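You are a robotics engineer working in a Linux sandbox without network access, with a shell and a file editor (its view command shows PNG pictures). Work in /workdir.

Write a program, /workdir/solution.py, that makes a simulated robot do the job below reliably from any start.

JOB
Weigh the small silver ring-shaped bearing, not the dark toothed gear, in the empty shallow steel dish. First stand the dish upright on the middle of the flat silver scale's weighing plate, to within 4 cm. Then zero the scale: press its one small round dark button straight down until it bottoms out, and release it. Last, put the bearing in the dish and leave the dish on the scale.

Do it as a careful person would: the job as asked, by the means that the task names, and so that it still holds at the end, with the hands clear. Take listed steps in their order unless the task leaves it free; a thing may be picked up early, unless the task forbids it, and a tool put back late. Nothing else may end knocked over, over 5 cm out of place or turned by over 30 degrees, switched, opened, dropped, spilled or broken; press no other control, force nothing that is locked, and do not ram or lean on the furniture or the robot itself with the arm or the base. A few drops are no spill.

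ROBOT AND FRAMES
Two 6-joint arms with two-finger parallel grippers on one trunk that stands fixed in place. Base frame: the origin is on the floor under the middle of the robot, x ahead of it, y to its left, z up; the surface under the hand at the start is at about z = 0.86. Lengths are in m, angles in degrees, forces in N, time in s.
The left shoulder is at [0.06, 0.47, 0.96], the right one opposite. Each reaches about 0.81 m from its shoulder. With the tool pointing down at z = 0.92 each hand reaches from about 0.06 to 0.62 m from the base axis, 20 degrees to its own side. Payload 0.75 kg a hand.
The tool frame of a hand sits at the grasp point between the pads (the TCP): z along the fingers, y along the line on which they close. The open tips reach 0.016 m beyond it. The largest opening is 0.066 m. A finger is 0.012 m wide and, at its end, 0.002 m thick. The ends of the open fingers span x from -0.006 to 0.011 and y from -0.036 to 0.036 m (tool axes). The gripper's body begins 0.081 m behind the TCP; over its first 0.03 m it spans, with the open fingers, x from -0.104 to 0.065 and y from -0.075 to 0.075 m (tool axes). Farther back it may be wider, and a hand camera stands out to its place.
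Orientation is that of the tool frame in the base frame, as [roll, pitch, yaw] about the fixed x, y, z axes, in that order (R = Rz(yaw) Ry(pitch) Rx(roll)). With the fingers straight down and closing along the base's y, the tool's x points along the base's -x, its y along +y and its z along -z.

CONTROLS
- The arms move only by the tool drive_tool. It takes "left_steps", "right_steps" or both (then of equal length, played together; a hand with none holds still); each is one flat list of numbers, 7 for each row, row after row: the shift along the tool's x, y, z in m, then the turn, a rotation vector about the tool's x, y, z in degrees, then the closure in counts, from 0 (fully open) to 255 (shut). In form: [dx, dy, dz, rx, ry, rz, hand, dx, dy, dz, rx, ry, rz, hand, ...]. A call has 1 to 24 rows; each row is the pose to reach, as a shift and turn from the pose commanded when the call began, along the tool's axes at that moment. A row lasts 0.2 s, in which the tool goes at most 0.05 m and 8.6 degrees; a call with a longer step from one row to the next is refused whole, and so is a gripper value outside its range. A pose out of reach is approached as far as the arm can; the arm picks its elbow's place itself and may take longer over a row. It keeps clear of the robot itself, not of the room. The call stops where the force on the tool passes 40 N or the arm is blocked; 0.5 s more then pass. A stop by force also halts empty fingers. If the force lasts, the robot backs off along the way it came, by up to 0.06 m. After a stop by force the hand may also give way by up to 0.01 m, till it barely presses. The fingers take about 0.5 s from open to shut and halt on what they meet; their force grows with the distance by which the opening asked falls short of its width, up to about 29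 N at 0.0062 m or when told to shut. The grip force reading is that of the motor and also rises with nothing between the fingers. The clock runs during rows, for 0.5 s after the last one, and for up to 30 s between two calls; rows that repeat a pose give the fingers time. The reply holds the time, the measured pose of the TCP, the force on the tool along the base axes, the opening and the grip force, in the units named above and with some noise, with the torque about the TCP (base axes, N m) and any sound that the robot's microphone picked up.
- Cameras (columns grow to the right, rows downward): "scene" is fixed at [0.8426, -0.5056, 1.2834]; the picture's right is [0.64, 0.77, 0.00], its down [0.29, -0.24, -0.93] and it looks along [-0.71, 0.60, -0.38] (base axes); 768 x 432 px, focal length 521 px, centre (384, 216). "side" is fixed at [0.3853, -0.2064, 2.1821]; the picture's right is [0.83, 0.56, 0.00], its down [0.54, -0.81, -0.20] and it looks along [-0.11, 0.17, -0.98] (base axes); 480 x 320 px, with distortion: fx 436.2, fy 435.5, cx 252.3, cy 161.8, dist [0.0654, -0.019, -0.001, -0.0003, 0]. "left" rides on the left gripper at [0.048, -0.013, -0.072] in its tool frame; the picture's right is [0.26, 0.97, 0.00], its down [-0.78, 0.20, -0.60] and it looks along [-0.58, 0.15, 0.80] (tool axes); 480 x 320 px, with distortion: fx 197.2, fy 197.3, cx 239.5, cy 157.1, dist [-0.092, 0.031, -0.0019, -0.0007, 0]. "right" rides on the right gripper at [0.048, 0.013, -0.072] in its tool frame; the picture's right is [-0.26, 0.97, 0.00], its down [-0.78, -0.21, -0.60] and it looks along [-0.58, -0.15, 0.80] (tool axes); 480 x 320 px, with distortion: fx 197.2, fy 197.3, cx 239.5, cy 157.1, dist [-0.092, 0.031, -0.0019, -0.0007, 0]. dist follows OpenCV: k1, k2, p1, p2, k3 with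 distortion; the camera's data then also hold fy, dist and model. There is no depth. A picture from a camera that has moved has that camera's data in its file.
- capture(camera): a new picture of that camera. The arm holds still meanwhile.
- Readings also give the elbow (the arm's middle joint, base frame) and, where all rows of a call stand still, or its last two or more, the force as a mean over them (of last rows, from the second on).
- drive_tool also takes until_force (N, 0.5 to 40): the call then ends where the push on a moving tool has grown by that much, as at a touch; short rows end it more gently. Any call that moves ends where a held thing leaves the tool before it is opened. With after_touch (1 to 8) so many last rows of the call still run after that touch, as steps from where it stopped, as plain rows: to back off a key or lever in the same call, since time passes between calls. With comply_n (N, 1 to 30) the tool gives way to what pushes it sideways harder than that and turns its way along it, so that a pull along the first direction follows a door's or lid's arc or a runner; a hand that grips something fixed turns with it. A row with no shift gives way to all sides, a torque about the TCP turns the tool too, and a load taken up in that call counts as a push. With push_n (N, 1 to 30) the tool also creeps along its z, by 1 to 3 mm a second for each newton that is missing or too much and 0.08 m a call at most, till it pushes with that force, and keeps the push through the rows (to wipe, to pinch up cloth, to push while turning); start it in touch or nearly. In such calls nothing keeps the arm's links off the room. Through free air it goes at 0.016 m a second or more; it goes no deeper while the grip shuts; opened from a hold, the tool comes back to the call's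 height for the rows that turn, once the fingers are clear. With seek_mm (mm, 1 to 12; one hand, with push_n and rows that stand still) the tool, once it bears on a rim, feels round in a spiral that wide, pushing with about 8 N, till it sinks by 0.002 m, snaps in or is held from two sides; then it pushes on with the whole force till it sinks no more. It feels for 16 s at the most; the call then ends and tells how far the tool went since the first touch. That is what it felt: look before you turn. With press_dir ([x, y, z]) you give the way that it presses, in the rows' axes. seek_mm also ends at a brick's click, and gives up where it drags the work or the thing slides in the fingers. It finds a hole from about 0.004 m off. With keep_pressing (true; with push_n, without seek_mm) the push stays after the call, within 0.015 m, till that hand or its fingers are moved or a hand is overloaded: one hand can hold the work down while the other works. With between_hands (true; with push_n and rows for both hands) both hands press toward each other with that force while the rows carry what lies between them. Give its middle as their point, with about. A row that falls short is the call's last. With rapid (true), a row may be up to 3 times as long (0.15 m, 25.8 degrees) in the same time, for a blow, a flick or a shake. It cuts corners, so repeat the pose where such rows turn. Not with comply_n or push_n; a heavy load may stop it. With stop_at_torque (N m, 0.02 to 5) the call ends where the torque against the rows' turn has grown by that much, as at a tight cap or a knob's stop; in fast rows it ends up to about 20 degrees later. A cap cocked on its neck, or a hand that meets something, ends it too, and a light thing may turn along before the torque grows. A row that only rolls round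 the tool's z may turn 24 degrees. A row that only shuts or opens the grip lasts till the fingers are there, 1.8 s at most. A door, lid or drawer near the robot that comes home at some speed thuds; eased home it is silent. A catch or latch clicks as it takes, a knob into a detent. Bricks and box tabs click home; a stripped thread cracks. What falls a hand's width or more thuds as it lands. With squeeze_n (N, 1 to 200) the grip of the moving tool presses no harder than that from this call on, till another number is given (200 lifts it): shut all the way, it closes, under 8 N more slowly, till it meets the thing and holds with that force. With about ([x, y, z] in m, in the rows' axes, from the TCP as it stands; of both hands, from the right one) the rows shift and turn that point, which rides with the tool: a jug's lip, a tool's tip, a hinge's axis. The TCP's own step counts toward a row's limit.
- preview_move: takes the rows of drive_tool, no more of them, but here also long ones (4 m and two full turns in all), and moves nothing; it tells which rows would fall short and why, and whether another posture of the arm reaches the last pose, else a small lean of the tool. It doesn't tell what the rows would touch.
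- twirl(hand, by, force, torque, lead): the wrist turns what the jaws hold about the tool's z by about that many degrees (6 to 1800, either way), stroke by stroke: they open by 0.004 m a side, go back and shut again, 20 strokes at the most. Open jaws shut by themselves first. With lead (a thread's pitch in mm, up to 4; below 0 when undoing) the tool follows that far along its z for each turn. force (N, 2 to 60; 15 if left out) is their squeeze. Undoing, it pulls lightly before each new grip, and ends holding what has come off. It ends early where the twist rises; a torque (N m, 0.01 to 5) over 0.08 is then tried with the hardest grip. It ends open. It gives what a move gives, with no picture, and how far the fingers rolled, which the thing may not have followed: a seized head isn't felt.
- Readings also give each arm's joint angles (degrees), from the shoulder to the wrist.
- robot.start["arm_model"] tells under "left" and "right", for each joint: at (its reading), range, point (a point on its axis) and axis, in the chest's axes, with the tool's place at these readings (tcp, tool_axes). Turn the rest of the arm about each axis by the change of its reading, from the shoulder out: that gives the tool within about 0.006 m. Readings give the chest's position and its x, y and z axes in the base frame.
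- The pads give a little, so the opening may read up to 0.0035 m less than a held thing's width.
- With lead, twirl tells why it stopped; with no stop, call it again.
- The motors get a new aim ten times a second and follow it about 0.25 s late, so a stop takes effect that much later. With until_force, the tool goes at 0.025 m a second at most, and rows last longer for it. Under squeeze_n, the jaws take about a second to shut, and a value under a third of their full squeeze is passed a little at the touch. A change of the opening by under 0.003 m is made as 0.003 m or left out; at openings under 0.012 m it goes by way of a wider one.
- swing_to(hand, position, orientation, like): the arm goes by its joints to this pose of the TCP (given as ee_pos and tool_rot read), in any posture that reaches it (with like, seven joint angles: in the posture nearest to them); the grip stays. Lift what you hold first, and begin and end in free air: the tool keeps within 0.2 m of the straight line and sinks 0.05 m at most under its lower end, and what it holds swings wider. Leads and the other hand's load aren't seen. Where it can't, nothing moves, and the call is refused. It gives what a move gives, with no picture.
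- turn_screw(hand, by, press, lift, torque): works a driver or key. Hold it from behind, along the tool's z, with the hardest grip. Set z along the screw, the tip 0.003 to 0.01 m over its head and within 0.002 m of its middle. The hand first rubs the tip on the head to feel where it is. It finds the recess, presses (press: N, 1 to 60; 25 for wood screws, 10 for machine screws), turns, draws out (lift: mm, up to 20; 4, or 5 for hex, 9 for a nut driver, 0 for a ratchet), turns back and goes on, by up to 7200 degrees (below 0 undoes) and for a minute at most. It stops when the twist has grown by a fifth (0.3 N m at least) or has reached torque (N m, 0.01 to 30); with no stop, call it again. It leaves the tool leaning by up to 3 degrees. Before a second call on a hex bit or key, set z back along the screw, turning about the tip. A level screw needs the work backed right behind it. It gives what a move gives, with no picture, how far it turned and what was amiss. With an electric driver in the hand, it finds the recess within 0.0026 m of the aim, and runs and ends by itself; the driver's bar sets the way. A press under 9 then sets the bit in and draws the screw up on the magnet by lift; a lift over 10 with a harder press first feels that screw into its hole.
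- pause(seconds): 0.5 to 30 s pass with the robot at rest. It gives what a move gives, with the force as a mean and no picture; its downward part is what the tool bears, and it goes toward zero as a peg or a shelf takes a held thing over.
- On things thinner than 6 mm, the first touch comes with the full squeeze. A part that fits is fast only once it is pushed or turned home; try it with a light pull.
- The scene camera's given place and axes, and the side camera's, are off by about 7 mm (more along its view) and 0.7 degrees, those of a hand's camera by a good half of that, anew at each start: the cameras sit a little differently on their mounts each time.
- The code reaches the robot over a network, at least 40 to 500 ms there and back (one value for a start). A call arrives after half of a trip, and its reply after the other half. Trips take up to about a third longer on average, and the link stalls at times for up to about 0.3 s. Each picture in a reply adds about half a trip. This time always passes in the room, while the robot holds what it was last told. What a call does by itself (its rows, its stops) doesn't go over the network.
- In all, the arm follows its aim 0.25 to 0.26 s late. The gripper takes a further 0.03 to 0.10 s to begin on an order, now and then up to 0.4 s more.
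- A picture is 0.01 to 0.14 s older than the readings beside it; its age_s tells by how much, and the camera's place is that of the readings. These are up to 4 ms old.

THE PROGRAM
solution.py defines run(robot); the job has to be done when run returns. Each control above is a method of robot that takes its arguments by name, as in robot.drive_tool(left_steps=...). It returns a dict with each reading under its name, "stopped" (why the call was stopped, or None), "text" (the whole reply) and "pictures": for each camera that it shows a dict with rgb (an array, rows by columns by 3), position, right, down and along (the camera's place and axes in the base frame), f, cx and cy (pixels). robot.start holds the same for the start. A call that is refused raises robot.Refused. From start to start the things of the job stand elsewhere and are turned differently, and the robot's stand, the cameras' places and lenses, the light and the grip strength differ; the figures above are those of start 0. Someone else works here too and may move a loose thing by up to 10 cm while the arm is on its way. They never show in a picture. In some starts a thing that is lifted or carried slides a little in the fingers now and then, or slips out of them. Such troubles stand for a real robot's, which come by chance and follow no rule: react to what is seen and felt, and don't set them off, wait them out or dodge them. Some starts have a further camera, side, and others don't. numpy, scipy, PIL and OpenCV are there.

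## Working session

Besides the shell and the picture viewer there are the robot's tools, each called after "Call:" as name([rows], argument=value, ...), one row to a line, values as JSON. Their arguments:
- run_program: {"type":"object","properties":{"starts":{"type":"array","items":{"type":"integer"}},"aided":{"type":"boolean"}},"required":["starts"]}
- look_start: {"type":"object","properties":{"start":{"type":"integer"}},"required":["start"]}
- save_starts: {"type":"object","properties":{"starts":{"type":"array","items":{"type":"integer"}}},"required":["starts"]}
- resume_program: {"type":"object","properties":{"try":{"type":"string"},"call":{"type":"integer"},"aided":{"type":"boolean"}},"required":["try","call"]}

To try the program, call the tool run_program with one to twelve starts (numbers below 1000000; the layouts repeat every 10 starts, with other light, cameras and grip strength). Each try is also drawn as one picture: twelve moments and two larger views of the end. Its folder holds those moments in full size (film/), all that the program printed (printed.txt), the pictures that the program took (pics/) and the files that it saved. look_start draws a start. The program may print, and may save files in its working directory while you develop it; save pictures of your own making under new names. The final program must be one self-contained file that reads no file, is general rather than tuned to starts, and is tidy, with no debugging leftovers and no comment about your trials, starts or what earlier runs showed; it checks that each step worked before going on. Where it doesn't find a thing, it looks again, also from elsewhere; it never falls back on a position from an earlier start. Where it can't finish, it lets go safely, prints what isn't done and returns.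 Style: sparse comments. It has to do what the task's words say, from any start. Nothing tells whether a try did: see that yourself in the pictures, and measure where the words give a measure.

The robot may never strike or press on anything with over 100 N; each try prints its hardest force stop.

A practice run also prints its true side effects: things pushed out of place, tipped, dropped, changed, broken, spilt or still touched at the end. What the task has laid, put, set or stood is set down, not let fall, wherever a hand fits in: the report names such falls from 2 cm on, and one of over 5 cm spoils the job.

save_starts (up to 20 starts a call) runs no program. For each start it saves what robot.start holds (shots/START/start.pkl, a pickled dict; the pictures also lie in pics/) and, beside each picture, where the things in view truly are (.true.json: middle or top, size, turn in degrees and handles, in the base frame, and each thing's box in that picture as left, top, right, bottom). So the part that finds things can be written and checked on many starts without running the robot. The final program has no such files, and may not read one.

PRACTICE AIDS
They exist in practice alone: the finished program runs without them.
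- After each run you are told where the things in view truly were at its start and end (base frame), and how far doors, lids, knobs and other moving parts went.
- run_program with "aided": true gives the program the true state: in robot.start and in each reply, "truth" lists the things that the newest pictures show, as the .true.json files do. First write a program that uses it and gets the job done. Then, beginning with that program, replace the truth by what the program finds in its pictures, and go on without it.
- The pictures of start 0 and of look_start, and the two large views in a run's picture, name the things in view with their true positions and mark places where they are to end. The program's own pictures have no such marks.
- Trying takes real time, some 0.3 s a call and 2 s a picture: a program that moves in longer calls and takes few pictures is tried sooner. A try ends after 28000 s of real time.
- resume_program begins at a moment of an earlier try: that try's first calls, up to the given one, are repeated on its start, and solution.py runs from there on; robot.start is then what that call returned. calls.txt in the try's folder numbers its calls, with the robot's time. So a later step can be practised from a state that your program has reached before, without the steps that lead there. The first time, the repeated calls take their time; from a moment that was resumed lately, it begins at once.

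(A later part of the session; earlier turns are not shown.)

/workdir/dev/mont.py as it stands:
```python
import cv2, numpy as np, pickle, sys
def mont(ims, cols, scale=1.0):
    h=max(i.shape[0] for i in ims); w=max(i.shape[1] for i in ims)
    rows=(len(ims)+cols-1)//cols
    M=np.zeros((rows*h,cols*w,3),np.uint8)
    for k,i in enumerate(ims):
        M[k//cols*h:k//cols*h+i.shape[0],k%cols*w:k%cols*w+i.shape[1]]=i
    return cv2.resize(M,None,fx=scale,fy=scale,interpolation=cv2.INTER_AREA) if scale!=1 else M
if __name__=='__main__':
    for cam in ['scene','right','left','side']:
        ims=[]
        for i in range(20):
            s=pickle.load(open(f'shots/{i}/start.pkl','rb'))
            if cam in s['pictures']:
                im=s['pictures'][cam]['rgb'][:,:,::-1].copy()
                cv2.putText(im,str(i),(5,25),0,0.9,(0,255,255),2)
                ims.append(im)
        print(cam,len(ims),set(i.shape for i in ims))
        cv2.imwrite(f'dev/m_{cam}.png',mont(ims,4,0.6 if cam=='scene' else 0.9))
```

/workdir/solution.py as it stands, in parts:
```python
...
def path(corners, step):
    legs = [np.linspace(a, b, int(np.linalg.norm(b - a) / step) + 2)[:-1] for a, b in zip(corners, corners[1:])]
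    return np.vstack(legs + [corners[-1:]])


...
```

View /workdir/dev/v.png

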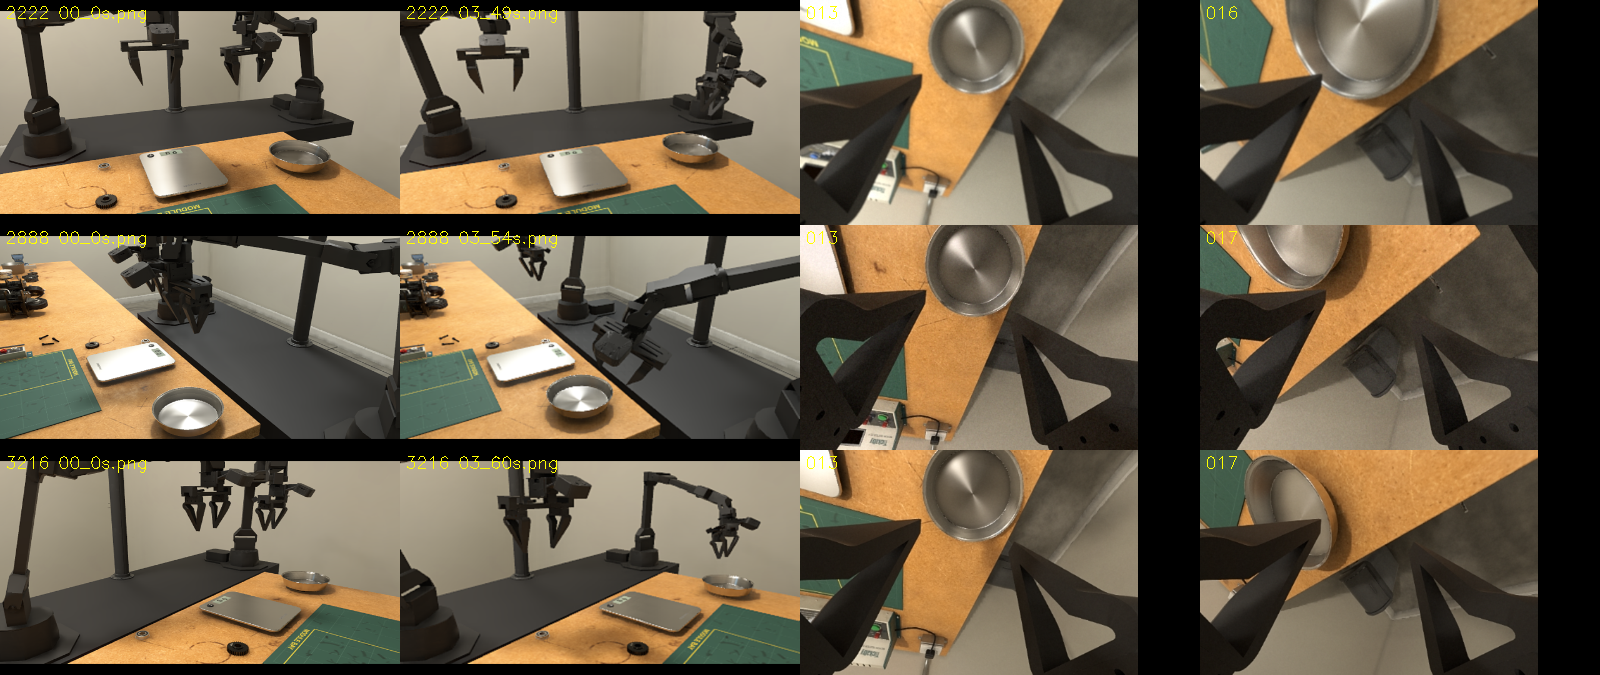

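Call:
run_program(starts=[4010,4121,4232,4343,4454,4565,4676,4787,4898,4909,5013,5127])

```text
start 4010: the program ran to its end; ended at 173 s after 110 calls; force stops 0; side effects: none; picture: runs/023_start4010/film.png
truly, at the start (base frame, m): steel parts dish middle [0.391, 0.199, 0.881], turned -58.0 degrees; parts scale pan top [0.388, -0.1, 0.878], turned -90.0 degrees; parts scale tare button middle [0.284, -0.155, 0.879], slid to -0.0 (shut 0.0, open 0.002); flanged bearing middle [0.384, -0.257, 0.864], turned -32.0 degrees; parts scale middle [0.37, -0.1, 0.869], turned -90.0 degrees; spur gear middle [0.44, -0.28, 0.866], turned -90.0 degrees; cap screw middle [0.537, -0.388, 0.864], turned -152.0 degrees; cap screw middle [0.564, -0.365, 0.864], turned -97.0 degrees; rubber test mat middle [0.655, -0.103, 0.861], turned -90.0 degrees
truly, at the end (base frame, m): steel parts dish middle [0.399, -0.098, 0.899], turned -54.0 degrees; parts scale pan top [0.388, -0.1, 0.878], turned -90.0 degrees; parts scale tare button middle [0.284, -0.155, 0.879], slid to -0.0 (shut 0.0, open 0.002); flanged bearing middle [0.396, -0.1, 0.896], turned -17.0 degrees; spur gear middle [0.44, -0.28, 0.866], turned -90.0 degrees; parts scale middle [0.37, -0.1, 0.869], turned -90.0 degrees; cap screw middle [0.537, -0.388, 0.864], turned -152.0 degrees; cap screw middle [0.564, -0.365, 0.864], turned -97.0 degrees; cap screw middle [0.57, -0.437, 0.864], turned -42.0 degrees
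truly, parts that move: parts scale tare button slides from 0 (shut) to 2 (open) mm: -0 at the start, -0 to 2 on the way, -0 at the end; gear drawer slides from 0 (shut) to 400 (open) mm: 0 at the start, 0 to 0 on the way, 0 at the end
Done: the bearing lies in the dish on the zeroed scale.

start 4121: the program ran to its end; ended at 189 s after 104 calls; force stops 0; side effects: none; picture: runs/023_start4121/film.png
truly, at the start (base frame, m): steel parts dish middle [0.326, 0.229, 0.881], turned -70.0 degrees; parts scale pan top [0.388, -0.1, 0.878], turned -90.0 degrees; parts scale tare button middle [0.284, -0.155, 0.879], slid to -0.0 (shut 0.0, open 0.002); flanged bearing middle [0.267, -0.356, 0.864], turned 180.0 degrees; parts scale middle [0.37, -0.1, 0.869], turned -90.0 degrees; spur gear middle [0.44, -0.28, 0.866], turned -90.0 degrees; cap screw middle [0.537, -0.388, 0.864], turned -152.0 degrees; cap screw middle [0.564, -0.365, 0.864], turned -97.0 degrees; rubber test mat middle [0.655, -0.103, 0.861], turned -90.0 degrees
truly, at the end (base frame, m): steel parts dish middle [0.397, -0.106, 0.899], turned -72.0 degrees; parts scale pan top [0.388, -0.1, 0.878], turned -90.0 degrees; parts scale tare button middle [0.284, -0.155, 0.879], slid to -0.0 (shut 0.0, open 0.002); flanged bearing middle [0.393, -0.103, 0.896], turned 179.0 degrees; spur gear middle [0.44, -0.28, 0.866], turned -90.0 degrees; parts scale middle [0.37, -0.1, 0.869], turned -90.0 degrees; cap screw middle [0.537, -0.388, 0.864], turned -152.0 degrees; cap screw middle [0.564, -0.365, 0.864], turned -97.0 degrees; cap screw middle [0.57, -0.437, 0.864], turned -42.0 degrees
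truly, parts that move: parts scale tare button slides from 0 (shut) to 2 (open) mm: -0 at the start, -0 to 2 on the way, -0 at the end; gear drawer slides from 0 (shut) to 400 (open) mm: 0 at the start, 0 to 0 on the way, 0 at the end; wheel drawer slides from 0 (shut) to 400 (open) mm: 0 at the start, 0 to 0 on the way, 0 at the end
Done: the bearing lies in the dish on the zeroed scale.

start 4232: the program ran to its end; ended at 201 s after 123 calls; force stops 0; side effects: none; picture: runs/023_start4232/film.png
truly, at the start (base frame, m): steel parts dish middle [0.433, 0.147, 0.881], turned 141.0 degrees; parts scale pan top [0.388, -0.15, 0.878], turned -90.0 degrees; parts scale tare button middle [0.284, -0.205, 0.879], slid to -0.0 (shut 0.0, open 0.002); flanged bearing middle [0.279, -0.324, 0.864], turned 166.0 degrees; parts scale middle [0.37, -0.15, 0.869], turned -90.0 degrees; spur gear middle [0.44, -0.33, 0.866], turned -90.0 degrees; cap screw middle [0.537, -0.438, 0.864], turned -152.0 degrees; cap screw middle [0.564, -0.415, 0.864], turned -97.0 degrees; cap screw middle [0.57, -0.487, 0.864], turned -42.0 degrees; rubber test mat middle [0.655, -0.153, 0.861], turned -90.0 degrees; gear drawer middle [0.455, -0.11, 0.71], slid to 0.0 (shut 0.0, open 0.4)
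truly, at the end (base frame, m): steel parts dish middle [0.398, -0.149, 0.899], turned 139.0 degrees; parts scale pan top [0.388, -0.15, 0.878], turned -90.0 degrees; parts scale tare button middle [0.284, -0.205, 0.879], slid to -0.0 (shut 0.0, open 0.002); flanged bearing middle [0.394, -0.15, 0.896], turned 157.0 degrees; spur gear middle [0.44, -0.33, 0.866], turned -90.0 degrees; parts scale middle [0.37, -0.15, 0.869], turned -90.0 degrees; cap screw middle [0.537, -0.438, 0.864], turned -152.0 degrees; cap screw middle [0.564, -0.415, 0.864], turned -97.0 degrees; cap screw middle [0.57, -0.487, 0.864], turned -42.0 degrees
truly, parts that move: parts scale tare button slides from 0 (shut) to 2 (open) mm: -0 at the start, -0 to 2 on the way, -0 at the end; gear drawer slides from 0 (shut) to 400 (open) mm: 0 at the start, 0 to 0 on the way, 0 at the end; wheel drawer slides from 0 (shut) to 400 (open) mm: 0 at the start, 0 to 0 on the way, 0 at the end
Setback: the dish was not seen where it was expected.
Done: the bearing lies in the dish on the zeroed scale.

start 4343: the program ran to its end; ended at 169 s after 107 calls; force stops 0; side effects: none; picture: runs/023_start4343/film.png
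truly, at the start (base frame, m): steel parts dish middle [0.417, 0.089, 0.881], turned -8.0 degrees; parts scale pan top [0.438, -0.1, 0.878], turned -90.0 degrees; parts scale tare button middle [0.334, -0.155, 0.879], slid to -0.0 (shut 0.0, open 0.002); flanged bearing middle [0.361, -0.277, 0.864], turned 32.0 degrees; parts scale middle [0.42, -0.1, 0.869], turned -90.0 degrees; spur gear middle [0.49, -0.28, 0.866], turned -90.0 degrees; cap screw middle [0.587, -0.388, 0.864], turned -152.0 degrees; cap screw middle [0.614, -0.365, 0.864], turned -97.0 degrees; spur gear middle [0.42, -0.22, 0.695], turned -58.0 degrees; cap screw middle [0.62, -0.437, 0.864], turned -42.0 degrees; spur gear middle [0.41, -0.12, 0.695], turned -114.0 degrees; spur gear middle [0.41, -0.03, 0.695], turned -170.0 degrees; rubber test mat middle [0.705, -0.103, 0.861], turned -90.0 degrees; gear drawer middle [0.505, -0.06, 0.71], slid to 0.0 (shut 0.0, open 0.4)
truly, at the end (base frame, m): steel parts dish middle [0.447, -0.099, 0.899], turned -10.0 degrees; parts scale pan top [0.438, -0.1, 0.878], turned -90.0 degrees; parts scale tare button middle [0.334, -0.155, 0.879], slid to -0.0 (shut 0.0, open 0.002); flanged bearing middle [0.443, -0.1, 0.896], turned 22.0 degrees; spur gear middle [0.49, -0.28, 0.866], turned -90.0 degrees; parts scale middle [0.42, -0.1, 0.869], turned -90.0 degrees; cap screw middle [0.587, -0.388, 0.864], turned -152.0 degrees; cap screw middle [0.614, -0.365, 0.864], turned -97.0 degrees; cap screw middle [0.62, -0.437, 0.864], turned -42.0 degrees; spur gear middle [0.42, -0.22, 0.695], turned -58.0 degrees
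truly, parts that move: parts scale tare button slides from 0 (shut) to 2 (open) mm: -0 at the start, -0 to 2 on the way, -0 at the end; gear drawer slides from 0 (shut) to 400 (open) mm: 0 at the start, 0 to 0 on the way, 0 at the end; wheel drawer slides from 0 (shut) to 400 (open) mm: 0 at the start, 0 to 0 on the way, 0 at the end
Done: the bearing lies in the dish on the zeroed scale.

start 4454: the program ran to its end; ended at 140 s after 111 calls; force stops 0; side effects: none; picture: runs/023_start4454/film.png
truly, at the start (base frame, m): steel parts dish middle [0.356, 0.148, 0.881], turned -140.0 degrees; parts scale pan top [0.438, -0.1, 0.878], turned -90.0 degrees; parts scale tare button middle [0.334, -0.155, 0.879], slid to -0.0 (shut 0.0, open 0.002); flanged bearing middle [0.3, -0.287, 0.864], turned 57.0 degrees; parts scale middle [0.42, -0.1, 0.869], turned -90.0 degrees; spur gear middle [0.49, -0.28, 0.866], turned -90.0 degrees; cap screw middle [0.587, -0.388, 0.864], turned -152.0 degrees
truly, at the end (base frame, m): steel parts dish middle [0.44, -0.101, 0.899], turned -143.0 degrees; parts scale pan top [0.438, -0.1, 0.878], turned -90.0 degrees; parts scale tare button middle [0.334, -0.155, 0.879], slid to -0.0 (shut 0.0, open 0.002); flanged bearing middle [0.442, -0.101, 0.896], turned 56.0 degrees; spur gear middle [0.49, -0.28, 0.866], turned -90.0 degrees; parts scale middle [0.42, -0.1, 0.869], turned -90.0 degrees; cap screw middle [0.587, -0.388, 0.864], turned -152.0 degrees; cap screw middle [0.614, -0.365, 0.864], turned -97.0 degrees; cap screw middle [0.62, -0.437, 0.864], turned -42.0 degrees
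truly, parts that move: parts scale tare button slides from 0 (shut) to 2 (open) mm: -0 at the start, -0 to 2 on the way, -0 at the end; gear drawer slides from 0 (shut) to 400 (open) mm: 0 at the start, 0 to 0 on the way, 0 at the end; wheel drawer slides from 0 (shut) to 400 (open) mm: 0 at the start, 0 to 0 on the way, 0 at the end
Done: the bearing lies in the dish on the zeroed scale.

start 4565: the program ran to its end; ended at 208 s after 122 calls; force stops 0; side effects: none; picture: runs/023_start4565/film.png
truly, at the start (base frame, m): steel parts dish middle [0.345, 0.16, 0.881], turned -44.0 degrees; parts scale pan top [0.388, -0.1, 0.878], turned -90.0 degrees; parts scale tare button middle [0.284, -0.155, 0.879], slid to -0.0 (shut 0.0, open 0.002); flanged bearing middle [0.312, -0.294, 0.864], turned -40.0 degrees; parts scale middle [0.37, -0.1, 0.869], turned -90.0 degrees; spur gear middle [0.44, -0.28, 0.866], turned -90.0 degrees; gear drawer middle [0.455, -0.06, 0.71], slid to 0.0 (shut 0.0, open 0.4)
truly, at the end (base frame, m): steel parts dish middle [0.409, -0.102, 0.899], turned -47.0 degrees; parts scale pan top [0.388, -0.1, 0.878], turned -90.0 degrees; parts scale tare button middle [0.284, -0.155, 0.879], slid to -0.0 (shut 0.0, open 0.002); flanged bearing middle [0.403, -0.101, 0.896], turned -38.0 degrees; spur gear middle [0.44, -0.28, 0.866], turned -90.0 degrees; parts scale middle [0.37, -0.1, 0.869], turned -90.0 degrees; cap screw middle [0.537, -0.388, 0.864], turned -152.0 degrees; cap screw middle [0.564, -0.365, 0.864], turned -97.0 degrees; cap screw middle [0.57, -0.437, 0.864], turned -42.0 degrees
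truly, parts that move: parts scale tare button slides from 0 (shut) to 2 (open) mm: -0 at the start, -0 to 2 on the way, -0 at the end; gear drawer slides from 0 (shut) to 400 (open) mm: 0 at the start, 0 to 0 on the way, 0 at the end
Setback: the dish was not seen where it was expected.
Done: the bearing lies in the dish on the zeroed scale.

start 4676: the program ran to its end; ended at 140 s after 109 calls; force stops 0; side effects: none; picture: runs/023_start4676/film.png
truly, at the start (base frame, m): steel parts dish middle [0.409, 0.25, 0.881], turned -85.0 degrees; parts scale pan top [0.388, -0.05, 0.878], turned -90.0 degrees; parts scale tare button middle [0.284, -0.105, 0.879], slid to -0.0 (shut 0.0, open 0.002); flanged bearing middle [0.25, -0.309, 0.864], turned -38.0 degrees; parts scale middle [0.37, -0.05, 0.869], turned -90.0 degrees; spur gear middle [0.44, -0.23, 0.866], turned -90.0 degrees; cap screw middle [0.537, -0.338, 0.864], turned -152.0 degrees; gear drawer middle [0.455, -0.01, 0.71], slid to 0.0 (shut 0.0, open 0.4); cap screw middle [0.564, -0.315, 0.864], turned -97.0 degrees
truly, at the end (base frame, m): steel parts dish middle [0.394, -0.058, 0.899], turned -93.0 degrees; parts scale pan top [0.388, -0.05, 0.878], turned -90.0 degrees; parts scale tare button middle [0.284, -0.105, 0.879], slid to -0.0 (shut 0.0, open 0.002); flanged bearing middle [0.395, -0.058, 0.896], turned -38.0 degrees; spur gear middle [0.44, -0.23, 0.866], turned -90.0 degrees; cap screw middle [0.537, -0.338, 0.864], turned -152.0 degrees; parts scale middle [0.37, -0.05, 0.869], turned -90.0 degrees; cap screw middle [0.564, -0.315, 0.864], turned -97.0 degrees; cap screw middle [0.57, -0.387, 0.864], turned -42.0 degrees
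truly, parts that move: parts scale tare button slides from 0 (shut) to 2 (open) mm: -0 at the start, -0 to 2 on the way, -0 at the end; gear drawer slides from 0 (shut) to 400 (open) mm: 0 at the start, 0 to 0 on the way, 0 at the end; wheel drawer slides from 0 (shut) to 400 (open) mm: 0 at the start, 0 to 0 on the way, 0 at the end
Done: the bearing lies in the dish on the zeroed scale.

start 4787: the program ran to its end; ended at 160 s after 109 calls; force stops 0; side effects: none; picture: runs/023_start4787/film.png
truly, at the start (base frame, m): steel parts dish middle [0.331, 0.186, 0.881], turned 6.0 degrees; parts scale pan top [0.388, -0.1, 0.878], turned -90.0 degrees; parts scale tare button middle [0.284, -0.155, 0.879], slid to -0.0 (shut 0.0, open 0.002); flanged bearing middle [0.362, -0.31, 0.864], turned 87.0 degrees; parts scale middle [0.37, -0.1, 0.869], turned -90.0 degrees; spur gear middle [0.44, -0.28, 0.866], turned -90.0 degrees; cap screw middle [0.537, -0.388, 0.864], turned -152.0 degrees; cap screw middle [0.564, -0.365, 0.864], turned -97.0 degrees; gear drawer middle [0.455, -0.06, 0.71], slid to 0.0 (shut 0.0, open 0.4)
truly, at the end (base frame, m): steel parts dish middle [0.4, -0.104, 0.899], turned 8.0 degrees; parts scale pan top [0.388, -0.1, 0.878], turned -90.0 degrees; parts scale tare button middle [0.284, -0.155, 0.879], slid to -0.0 (shut 0.0, open 0.002); flanged bearing middle [0.399, -0.105, 0.896], turned 87.0 degrees; spur gear middle [0.44, -0.28, 0.866], turned -90.0 degrees; parts scale middle [0.37, -0.1, 0.869], turned -90.0 degrees; cap screw middle [0.537, -0.388, 0.864], turned -152.0 degrees; cap screw middle [0.564, -0.365, 0.864], turned -97.0 degrees; cap screw middle [0.57, -0.437, 0.864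], turned -42.0 degrees
truly, parts that move: parts scale tare button slides from 0 (shut) to 2 (open) mm: -0 at the start, -0 to 2 on the way, -0 at the end; gear drawer slides from 0 (shut) to 400 (open) mm: 0 at the start, 0 to 0 on the way, 0 at the end; wheel drawer slides from 0 (shut) to 400 (open) mm: 0 at the start, 0 to 0 on the way, 0 at the end
Done: the bearing lies in the dish on the zeroed scale.

start 4898: the program ran to its end; ended at 142 s after 109 calls; force stops 0; side effects: none; picture: runs/023_start4898/film.png
truly, at the start (base frame, m): steel parts dish middle [0.347, 0.212, 0.881], turned 8.0 degrees; parts scale pan top [0.388, -0.1, 0.878], turned -90.0 degrees; parts scale tare button middle [0.284, -0.155, 0.879], slid to -0.0 (shut 0.0, open 0.002); flanged bearing middle [0.279, -0.222, 0.864], turned -11.0 degrees; parts scale middle [0.37, -0.1, 0.869], turned -90.0 degrees; spur gear middle [0.44, -0.28, 0.866], turned -90.0 degrees; gear drawer middle [0.455, -0.06, 0.71], slid to 0.0 (shut 0.0, open 0.4); rubber test mat middle [0.655, -0.103, 0.861], turned -90.0 degrees; cap screw middle [0.537, -0.388, 0.864], turned -152.0 degrees
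truly, at the end (base frame, m): steel parts dish middle [0.393, -0.102, 0.899], turned 3.0 degrees; parts scale pan top [0.388, -0.1, 0.878], turned -90.0 degrees; parts scale tare button middle [0.284, -0.155, 0.879], slid to -0.0 (shut 0.0, open 0.002); flanged bearing middle [0.389, -0.104, 0.896], turned 8.0 degrees; spur gear middle [0.44, -0.28, 0.866], turned -90.0 degrees; parts scale middle [0.37, -0.1, 0.869], turned -90.0 degrees; cap screw middle [0.537, -0.388, 0.864], turned -152.0 degrees; cap screw middle [0.564, -0.365, 0.864], turned -97.0 degrees; cap screw middle [0.57, -0.437, 0.864], turned -42.0 degrees
truly, parts that move: parts scale tare button slides from 0 (shut) to 2 (open) mm: -0 at the start, -0 to 2 on the way, -0 at the end; gear drawer slides from 0 (shut) to 400 (open) mm: 0 at the start, 0 to 0 on the way, 0 at the end
Done: the bearing lies in the dish on the zeroed scale.

start 4909: the program ran to its end; ended at 141 s after 109 calls; force stops 0; side effects: none; picture: runs/023_start4909/film.png
truly, at the start (base frame, m): steel parts dish middle [0.444, 0.104, 0.881], turned 168.0 degrees; parts scale pan top [0.438, -0.1, 0.878], turned -90.0 degrees; parts scale tare button middle [0.334, -0.155, 0.879], slid to -0.0 (shut 0.0, open 0.002); flanged bearing middle [0.345, -0.301, 0.864], turned -47.0 degrees; parts scale middle [0.42, -0.1, 0.869], turned -90.0 degrees; spur gear middle [0.49, -0.28, 0.866], turned -90.0 degrees; gear drawer middle [0.505, -0.06, 0.71], slid to 0.0 (shut 0.0, open 0.4)
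truly, at the end (base frame, m): steel parts dish middle [0.441, -0.105, 0.899], turned 163.0 degrees; parts scale pan top [0.438, -0.1, 0.878], turned -90.0 degrees; parts scale tare button middle [0.334, -0.155, 0.879], slid to -0.0 (shut 0.0, open 0.002); flanged bearing middle [0.442, -0.106, 0.896], turned -46.0 degrees; spur gear middle [0.49, -0.28, 0.866], turned -90.0 degrees; parts scale middle [0.42, -0.1, 0.869], turned -90.0 degrees; cap screw middle [0.587, -0.388, 0.864], turned -152.0 degrees; cap screw middle [0.614, -0.365, 0.864], turned -97.0 degrees; cap screw middle [0.62, -0.437, 0.864], turned -42.0 degrees
truly, parts that move: parts scale tare button slides from 0 (shut) to 2 (open) mm: -0 at the start, -0 to 2 on the way, -0 at the end; gear drawer slides from 0 (shut) to 400 (open) mm: 0 at the start, 0 to 0 on the way, 0 at the end
Done: the bearing lies in the dish on the zeroed scale.

start 5013: the program ran to its end; ended at 138 s after 106 calls; force stops 0; side effects: none; picture: runs/023_start5013/film.png
truly, at the start (base frame, m): steel parts dish middle [0.417, 0.089, 0.881], turned -8.0 degrees; parts scale pan top [0.438, -0.1, 0.878], turned -90.0 degrees; parts scale tare button middle [0.334, -0.155, 0.879], slid to -0.0 (shut 0.0, open 0.002); flanged bearing middle [0.361, -0.277, 0.864], turned 32.0 degrees; spur gear middle [0.49, -0.28, 0.866], turned -90.0 degrees; parts scale middle [0.42, -0.1, 0.869], turned -90.0 degrees; cap screw middle [0.587, -0.388, 0.864], turned -152.0 degrees; cap screw middle [0.614, -0.365, 0.864], turned -97.0 degrees; cap screw middle [0.62, -0.437, 0.864], turned -42.0 degrees
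truly, at the end (base frame, m): steel parts dish middle [0.448, -0.094, 0.899], turned -6.0 degrees; parts scale pan top [0.438, -0.1, 0.878], turned -90.0 degrees; parts scale tare button middle [0.334, -0.155, 0.879], slid to -0.0 (shut 0.0, open 0.002); flanged bearing middle [0.443, -0.096, 0.896], turned 30.0 degrees; spur gear middle [0.49, -0.28, 0.866], turned -90.0 degrees; parts scale middle [0.42, -0.1, 0.869], turned -90.0 degrees; cap screw middle [0.587, -0.388, 0.864], turned -152.0 degrees; cap screw middle [0.614, -0.365, 0.864], turned -97.0 degrees; cap screw middle [0.62, -0.437, 0.864], turned -42.0 degrees
truly, parts that move: parts scale tare button slides from 0 (shut) to 2 (open) mm: -0 at the start, -0 to 2 on the way, -0 at the end; gear drawer slides from 0 (shut) to 400 (open) mm: 0 at the start, 0 to 0 on the way, 0 at the end; wheel drawer slides from 0 (shut) to 400 (open) mm: 0 at the start, 0 to 0 on the way, 0 at the end
Done: the bearing lies in the dish on the zeroed scale.

start 5127: the program ran to its end; ended at 164 s after 108 calls; force stops 0; side effects: none; picture: runs/023_start5127/film.png
truly, at the start (base frame, m): steel parts dish middle [0.331, 0.186, 0.881], turned 6.0 degrees; parts scale pan top [0.388, -0.1, 0.878], turned -90.0 degrees; parts scale tare button middle [0.284, -0.155, 0.879], slid to -0.0 (shut 0.0, open 0.002); flanged bearing middle [0.362, -0.31, 0.864], turned 87.0 degrees; parts scale middle [0.37, -0.1, 0.869], turned -90.0 degrees; spur gear middle [0.44, -0.28, 0.866], turned -90.0 degrees; cap screw middle [0.537, -0.388, 0.864], turned -152.0 degrees; cap screw middle [0.564, -0.365, 0.864], turned -97.0 degrees; gear drawer middle [0.455, -0.06, 0.71], slid to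 0.0 (shut 0.0, open 0.4); rubber test mat middle [0.655, -0.103, 0.861], turned -90.0 degrees; cap screw middle [0.57, -0.437, 0.864], turned -42.0 degrees
truly, at the end (base frame, m): steel parts dish middle [0.401, -0.101, 0.899], turned 8.0 degrees; parts scale pan top [0.388, -0.1, 0.878], turned -90.0 degrees; parts scale tare button middle [0.284, -0.155, 0.879], slid to -0.0 (shut 0.0, open 0.002); flanged bearing middle [0.397, -0.101, 0.896], turned 86.0 degrees; spur gear middle [0.44, -0.28, 0.866], turned -90.0 degrees; parts scale middle [0.37, -0.1, 0.869], turned -90.0 degrees; cap screw middle [0.537, -0.388, 0.864], turned -152.0 degrees; cap screw middle [0.564, -0.365, 0.864], turned -97.0 degrees; cap screw middle [0.57, -0.437, 0.864], turned -42.0 degrees
truly, parts that move: parts scale tare button slides from 0 (shut) to 2 (open) mm: -0 at the start, -0 to 2 on the way, -0 at the end; gear drawer slides from 0 (shut) to 400 (open) mm: 0 at the start, 0 to 0 on the way, 0 at the end; wheel drawer slides from 0 (shut) to 400 (open) mm: 0 at the start, 0 to 0 on the way, 0 at the end
Done: the bearing lies in the dish on the zeroed scale.
```

```bash
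cd /workdir; python - <<'EOF'
import cv2,sys,glob,json,numpy as np
sys.path.insert(0,'dev')
from mont import mont
ims=[]
for run in sorted(glob.glob('runs/022_*')+glob.glob('runs/023_*')):
    pics=sorted(p for p in glob.glob(run+'/pics/*.png') if 'right' in p or 'left' in p)
    im=cv2.imread(pics[-2])[0:240,80:400].copy()
    im=cv2.rotate(im,cv2.ROTATE_180)
    cv2.putText(im,run[14:],(5,18),0,0.6,(0,255,255),2); ims.append(im)
cv2.imwrite('dev/v.png',mont(ims,6))
ims=[]
for s in (4232,4565):
    film=sorted(glob.glob(f'runs/023_start{s}/film/*.png'))
    for f in film[:5]:
        im=cv2.resize(cv2.imread(f),(384,216)); cv2.putText(im,f'{s} '+f.split('/')[-1],(5,18),0,0.55,(0,255,255),1); ims.append(im)
cv2.imwrite('dev/v2.png',mont(ims,5))
EOF
cmp solution.py dev/solution_022.py && echo same; grep -il "thud\|fell\|slip" runs/02[23]_*/*.txt | head
```

```text
same
```

View /workdir/dev/v.png

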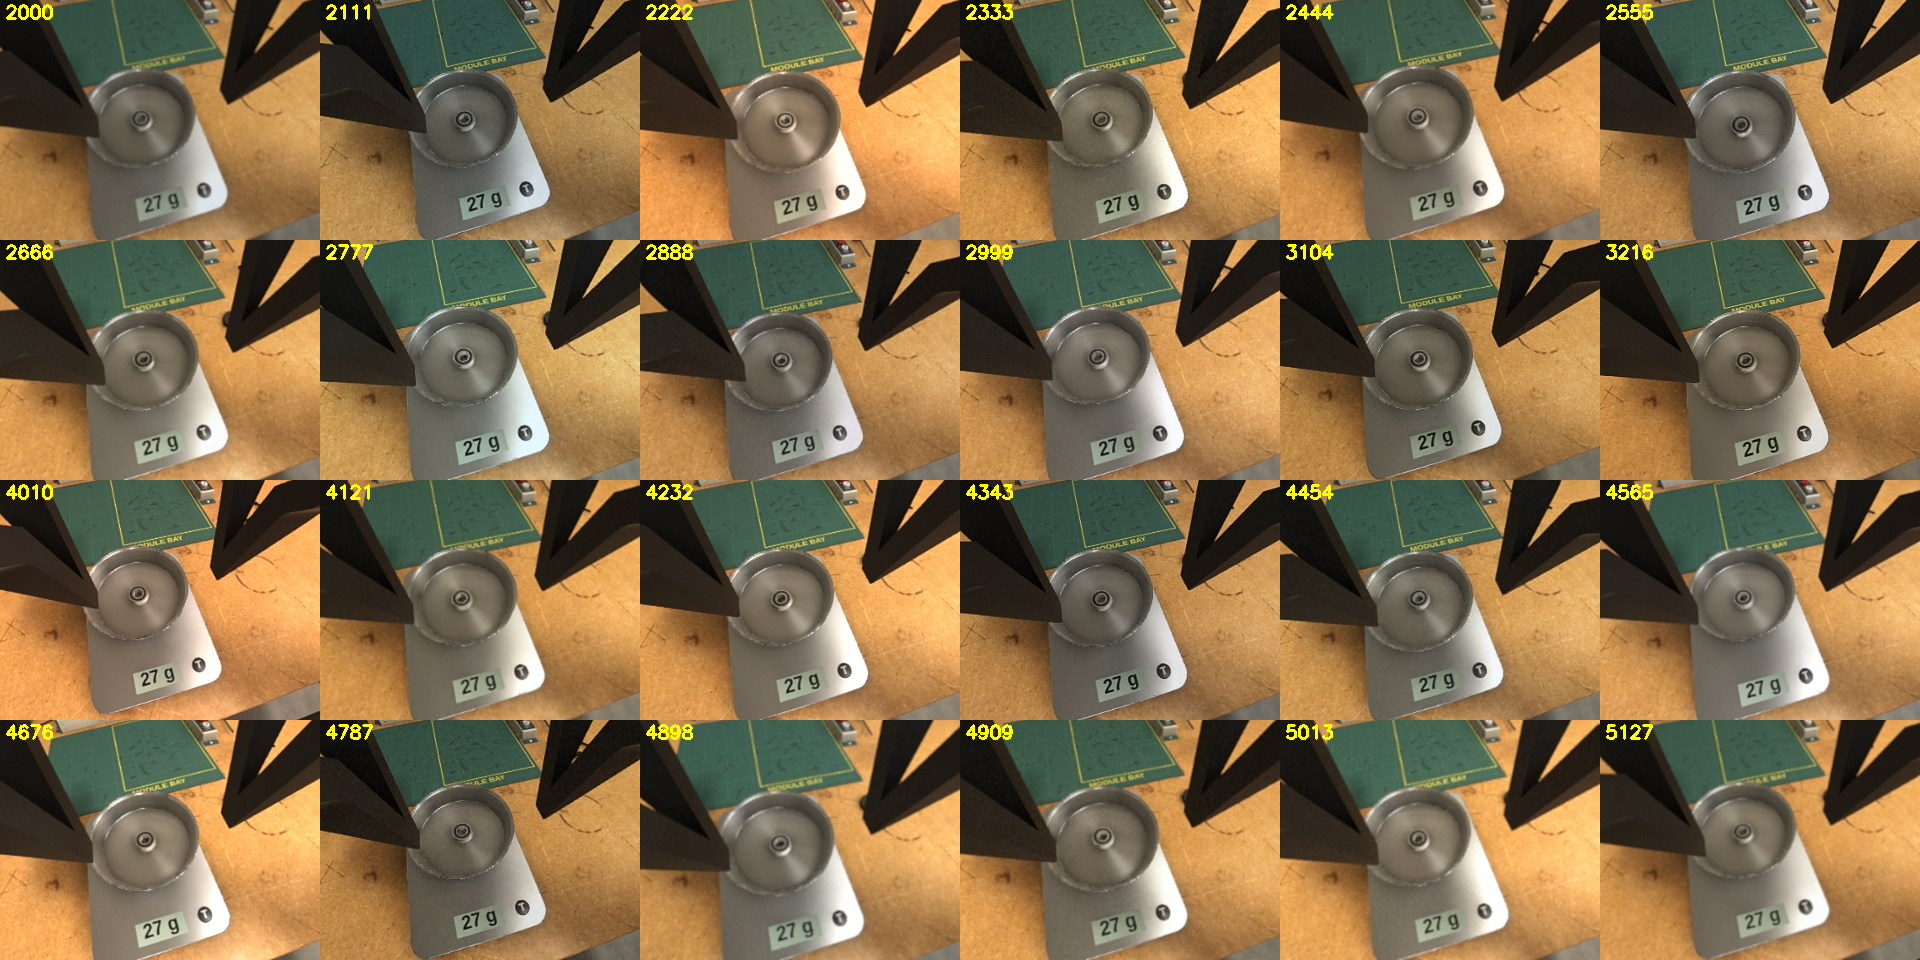

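View /workdir/dev/v2.png

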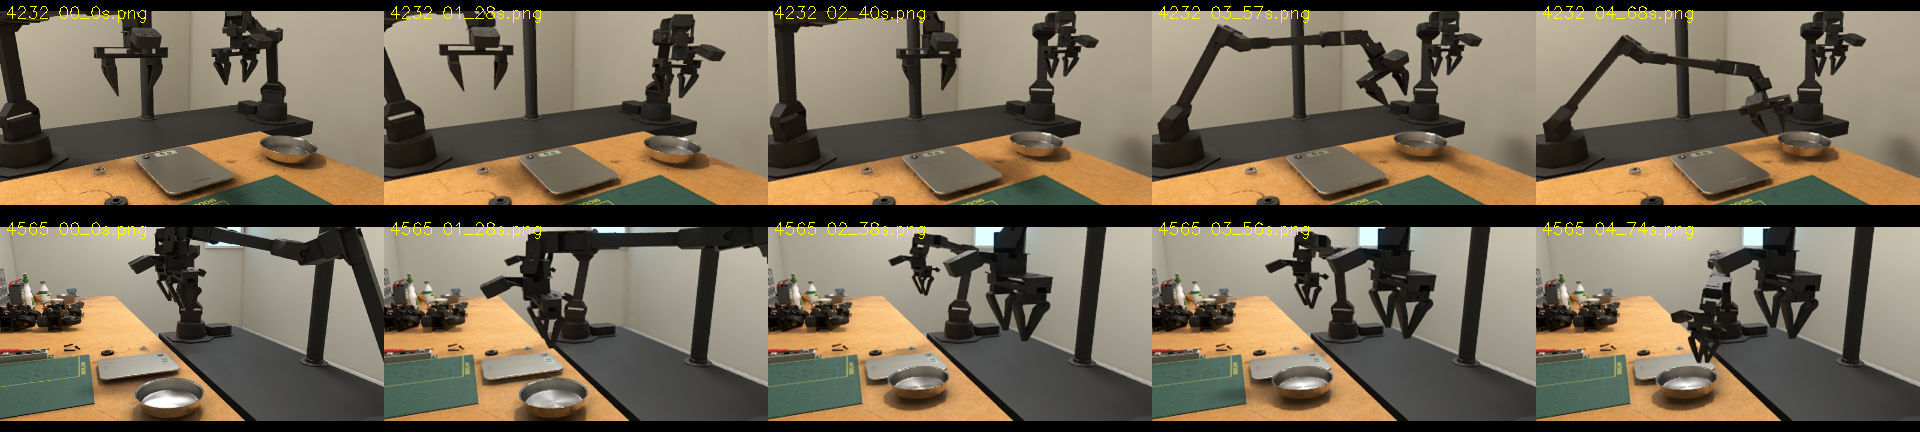

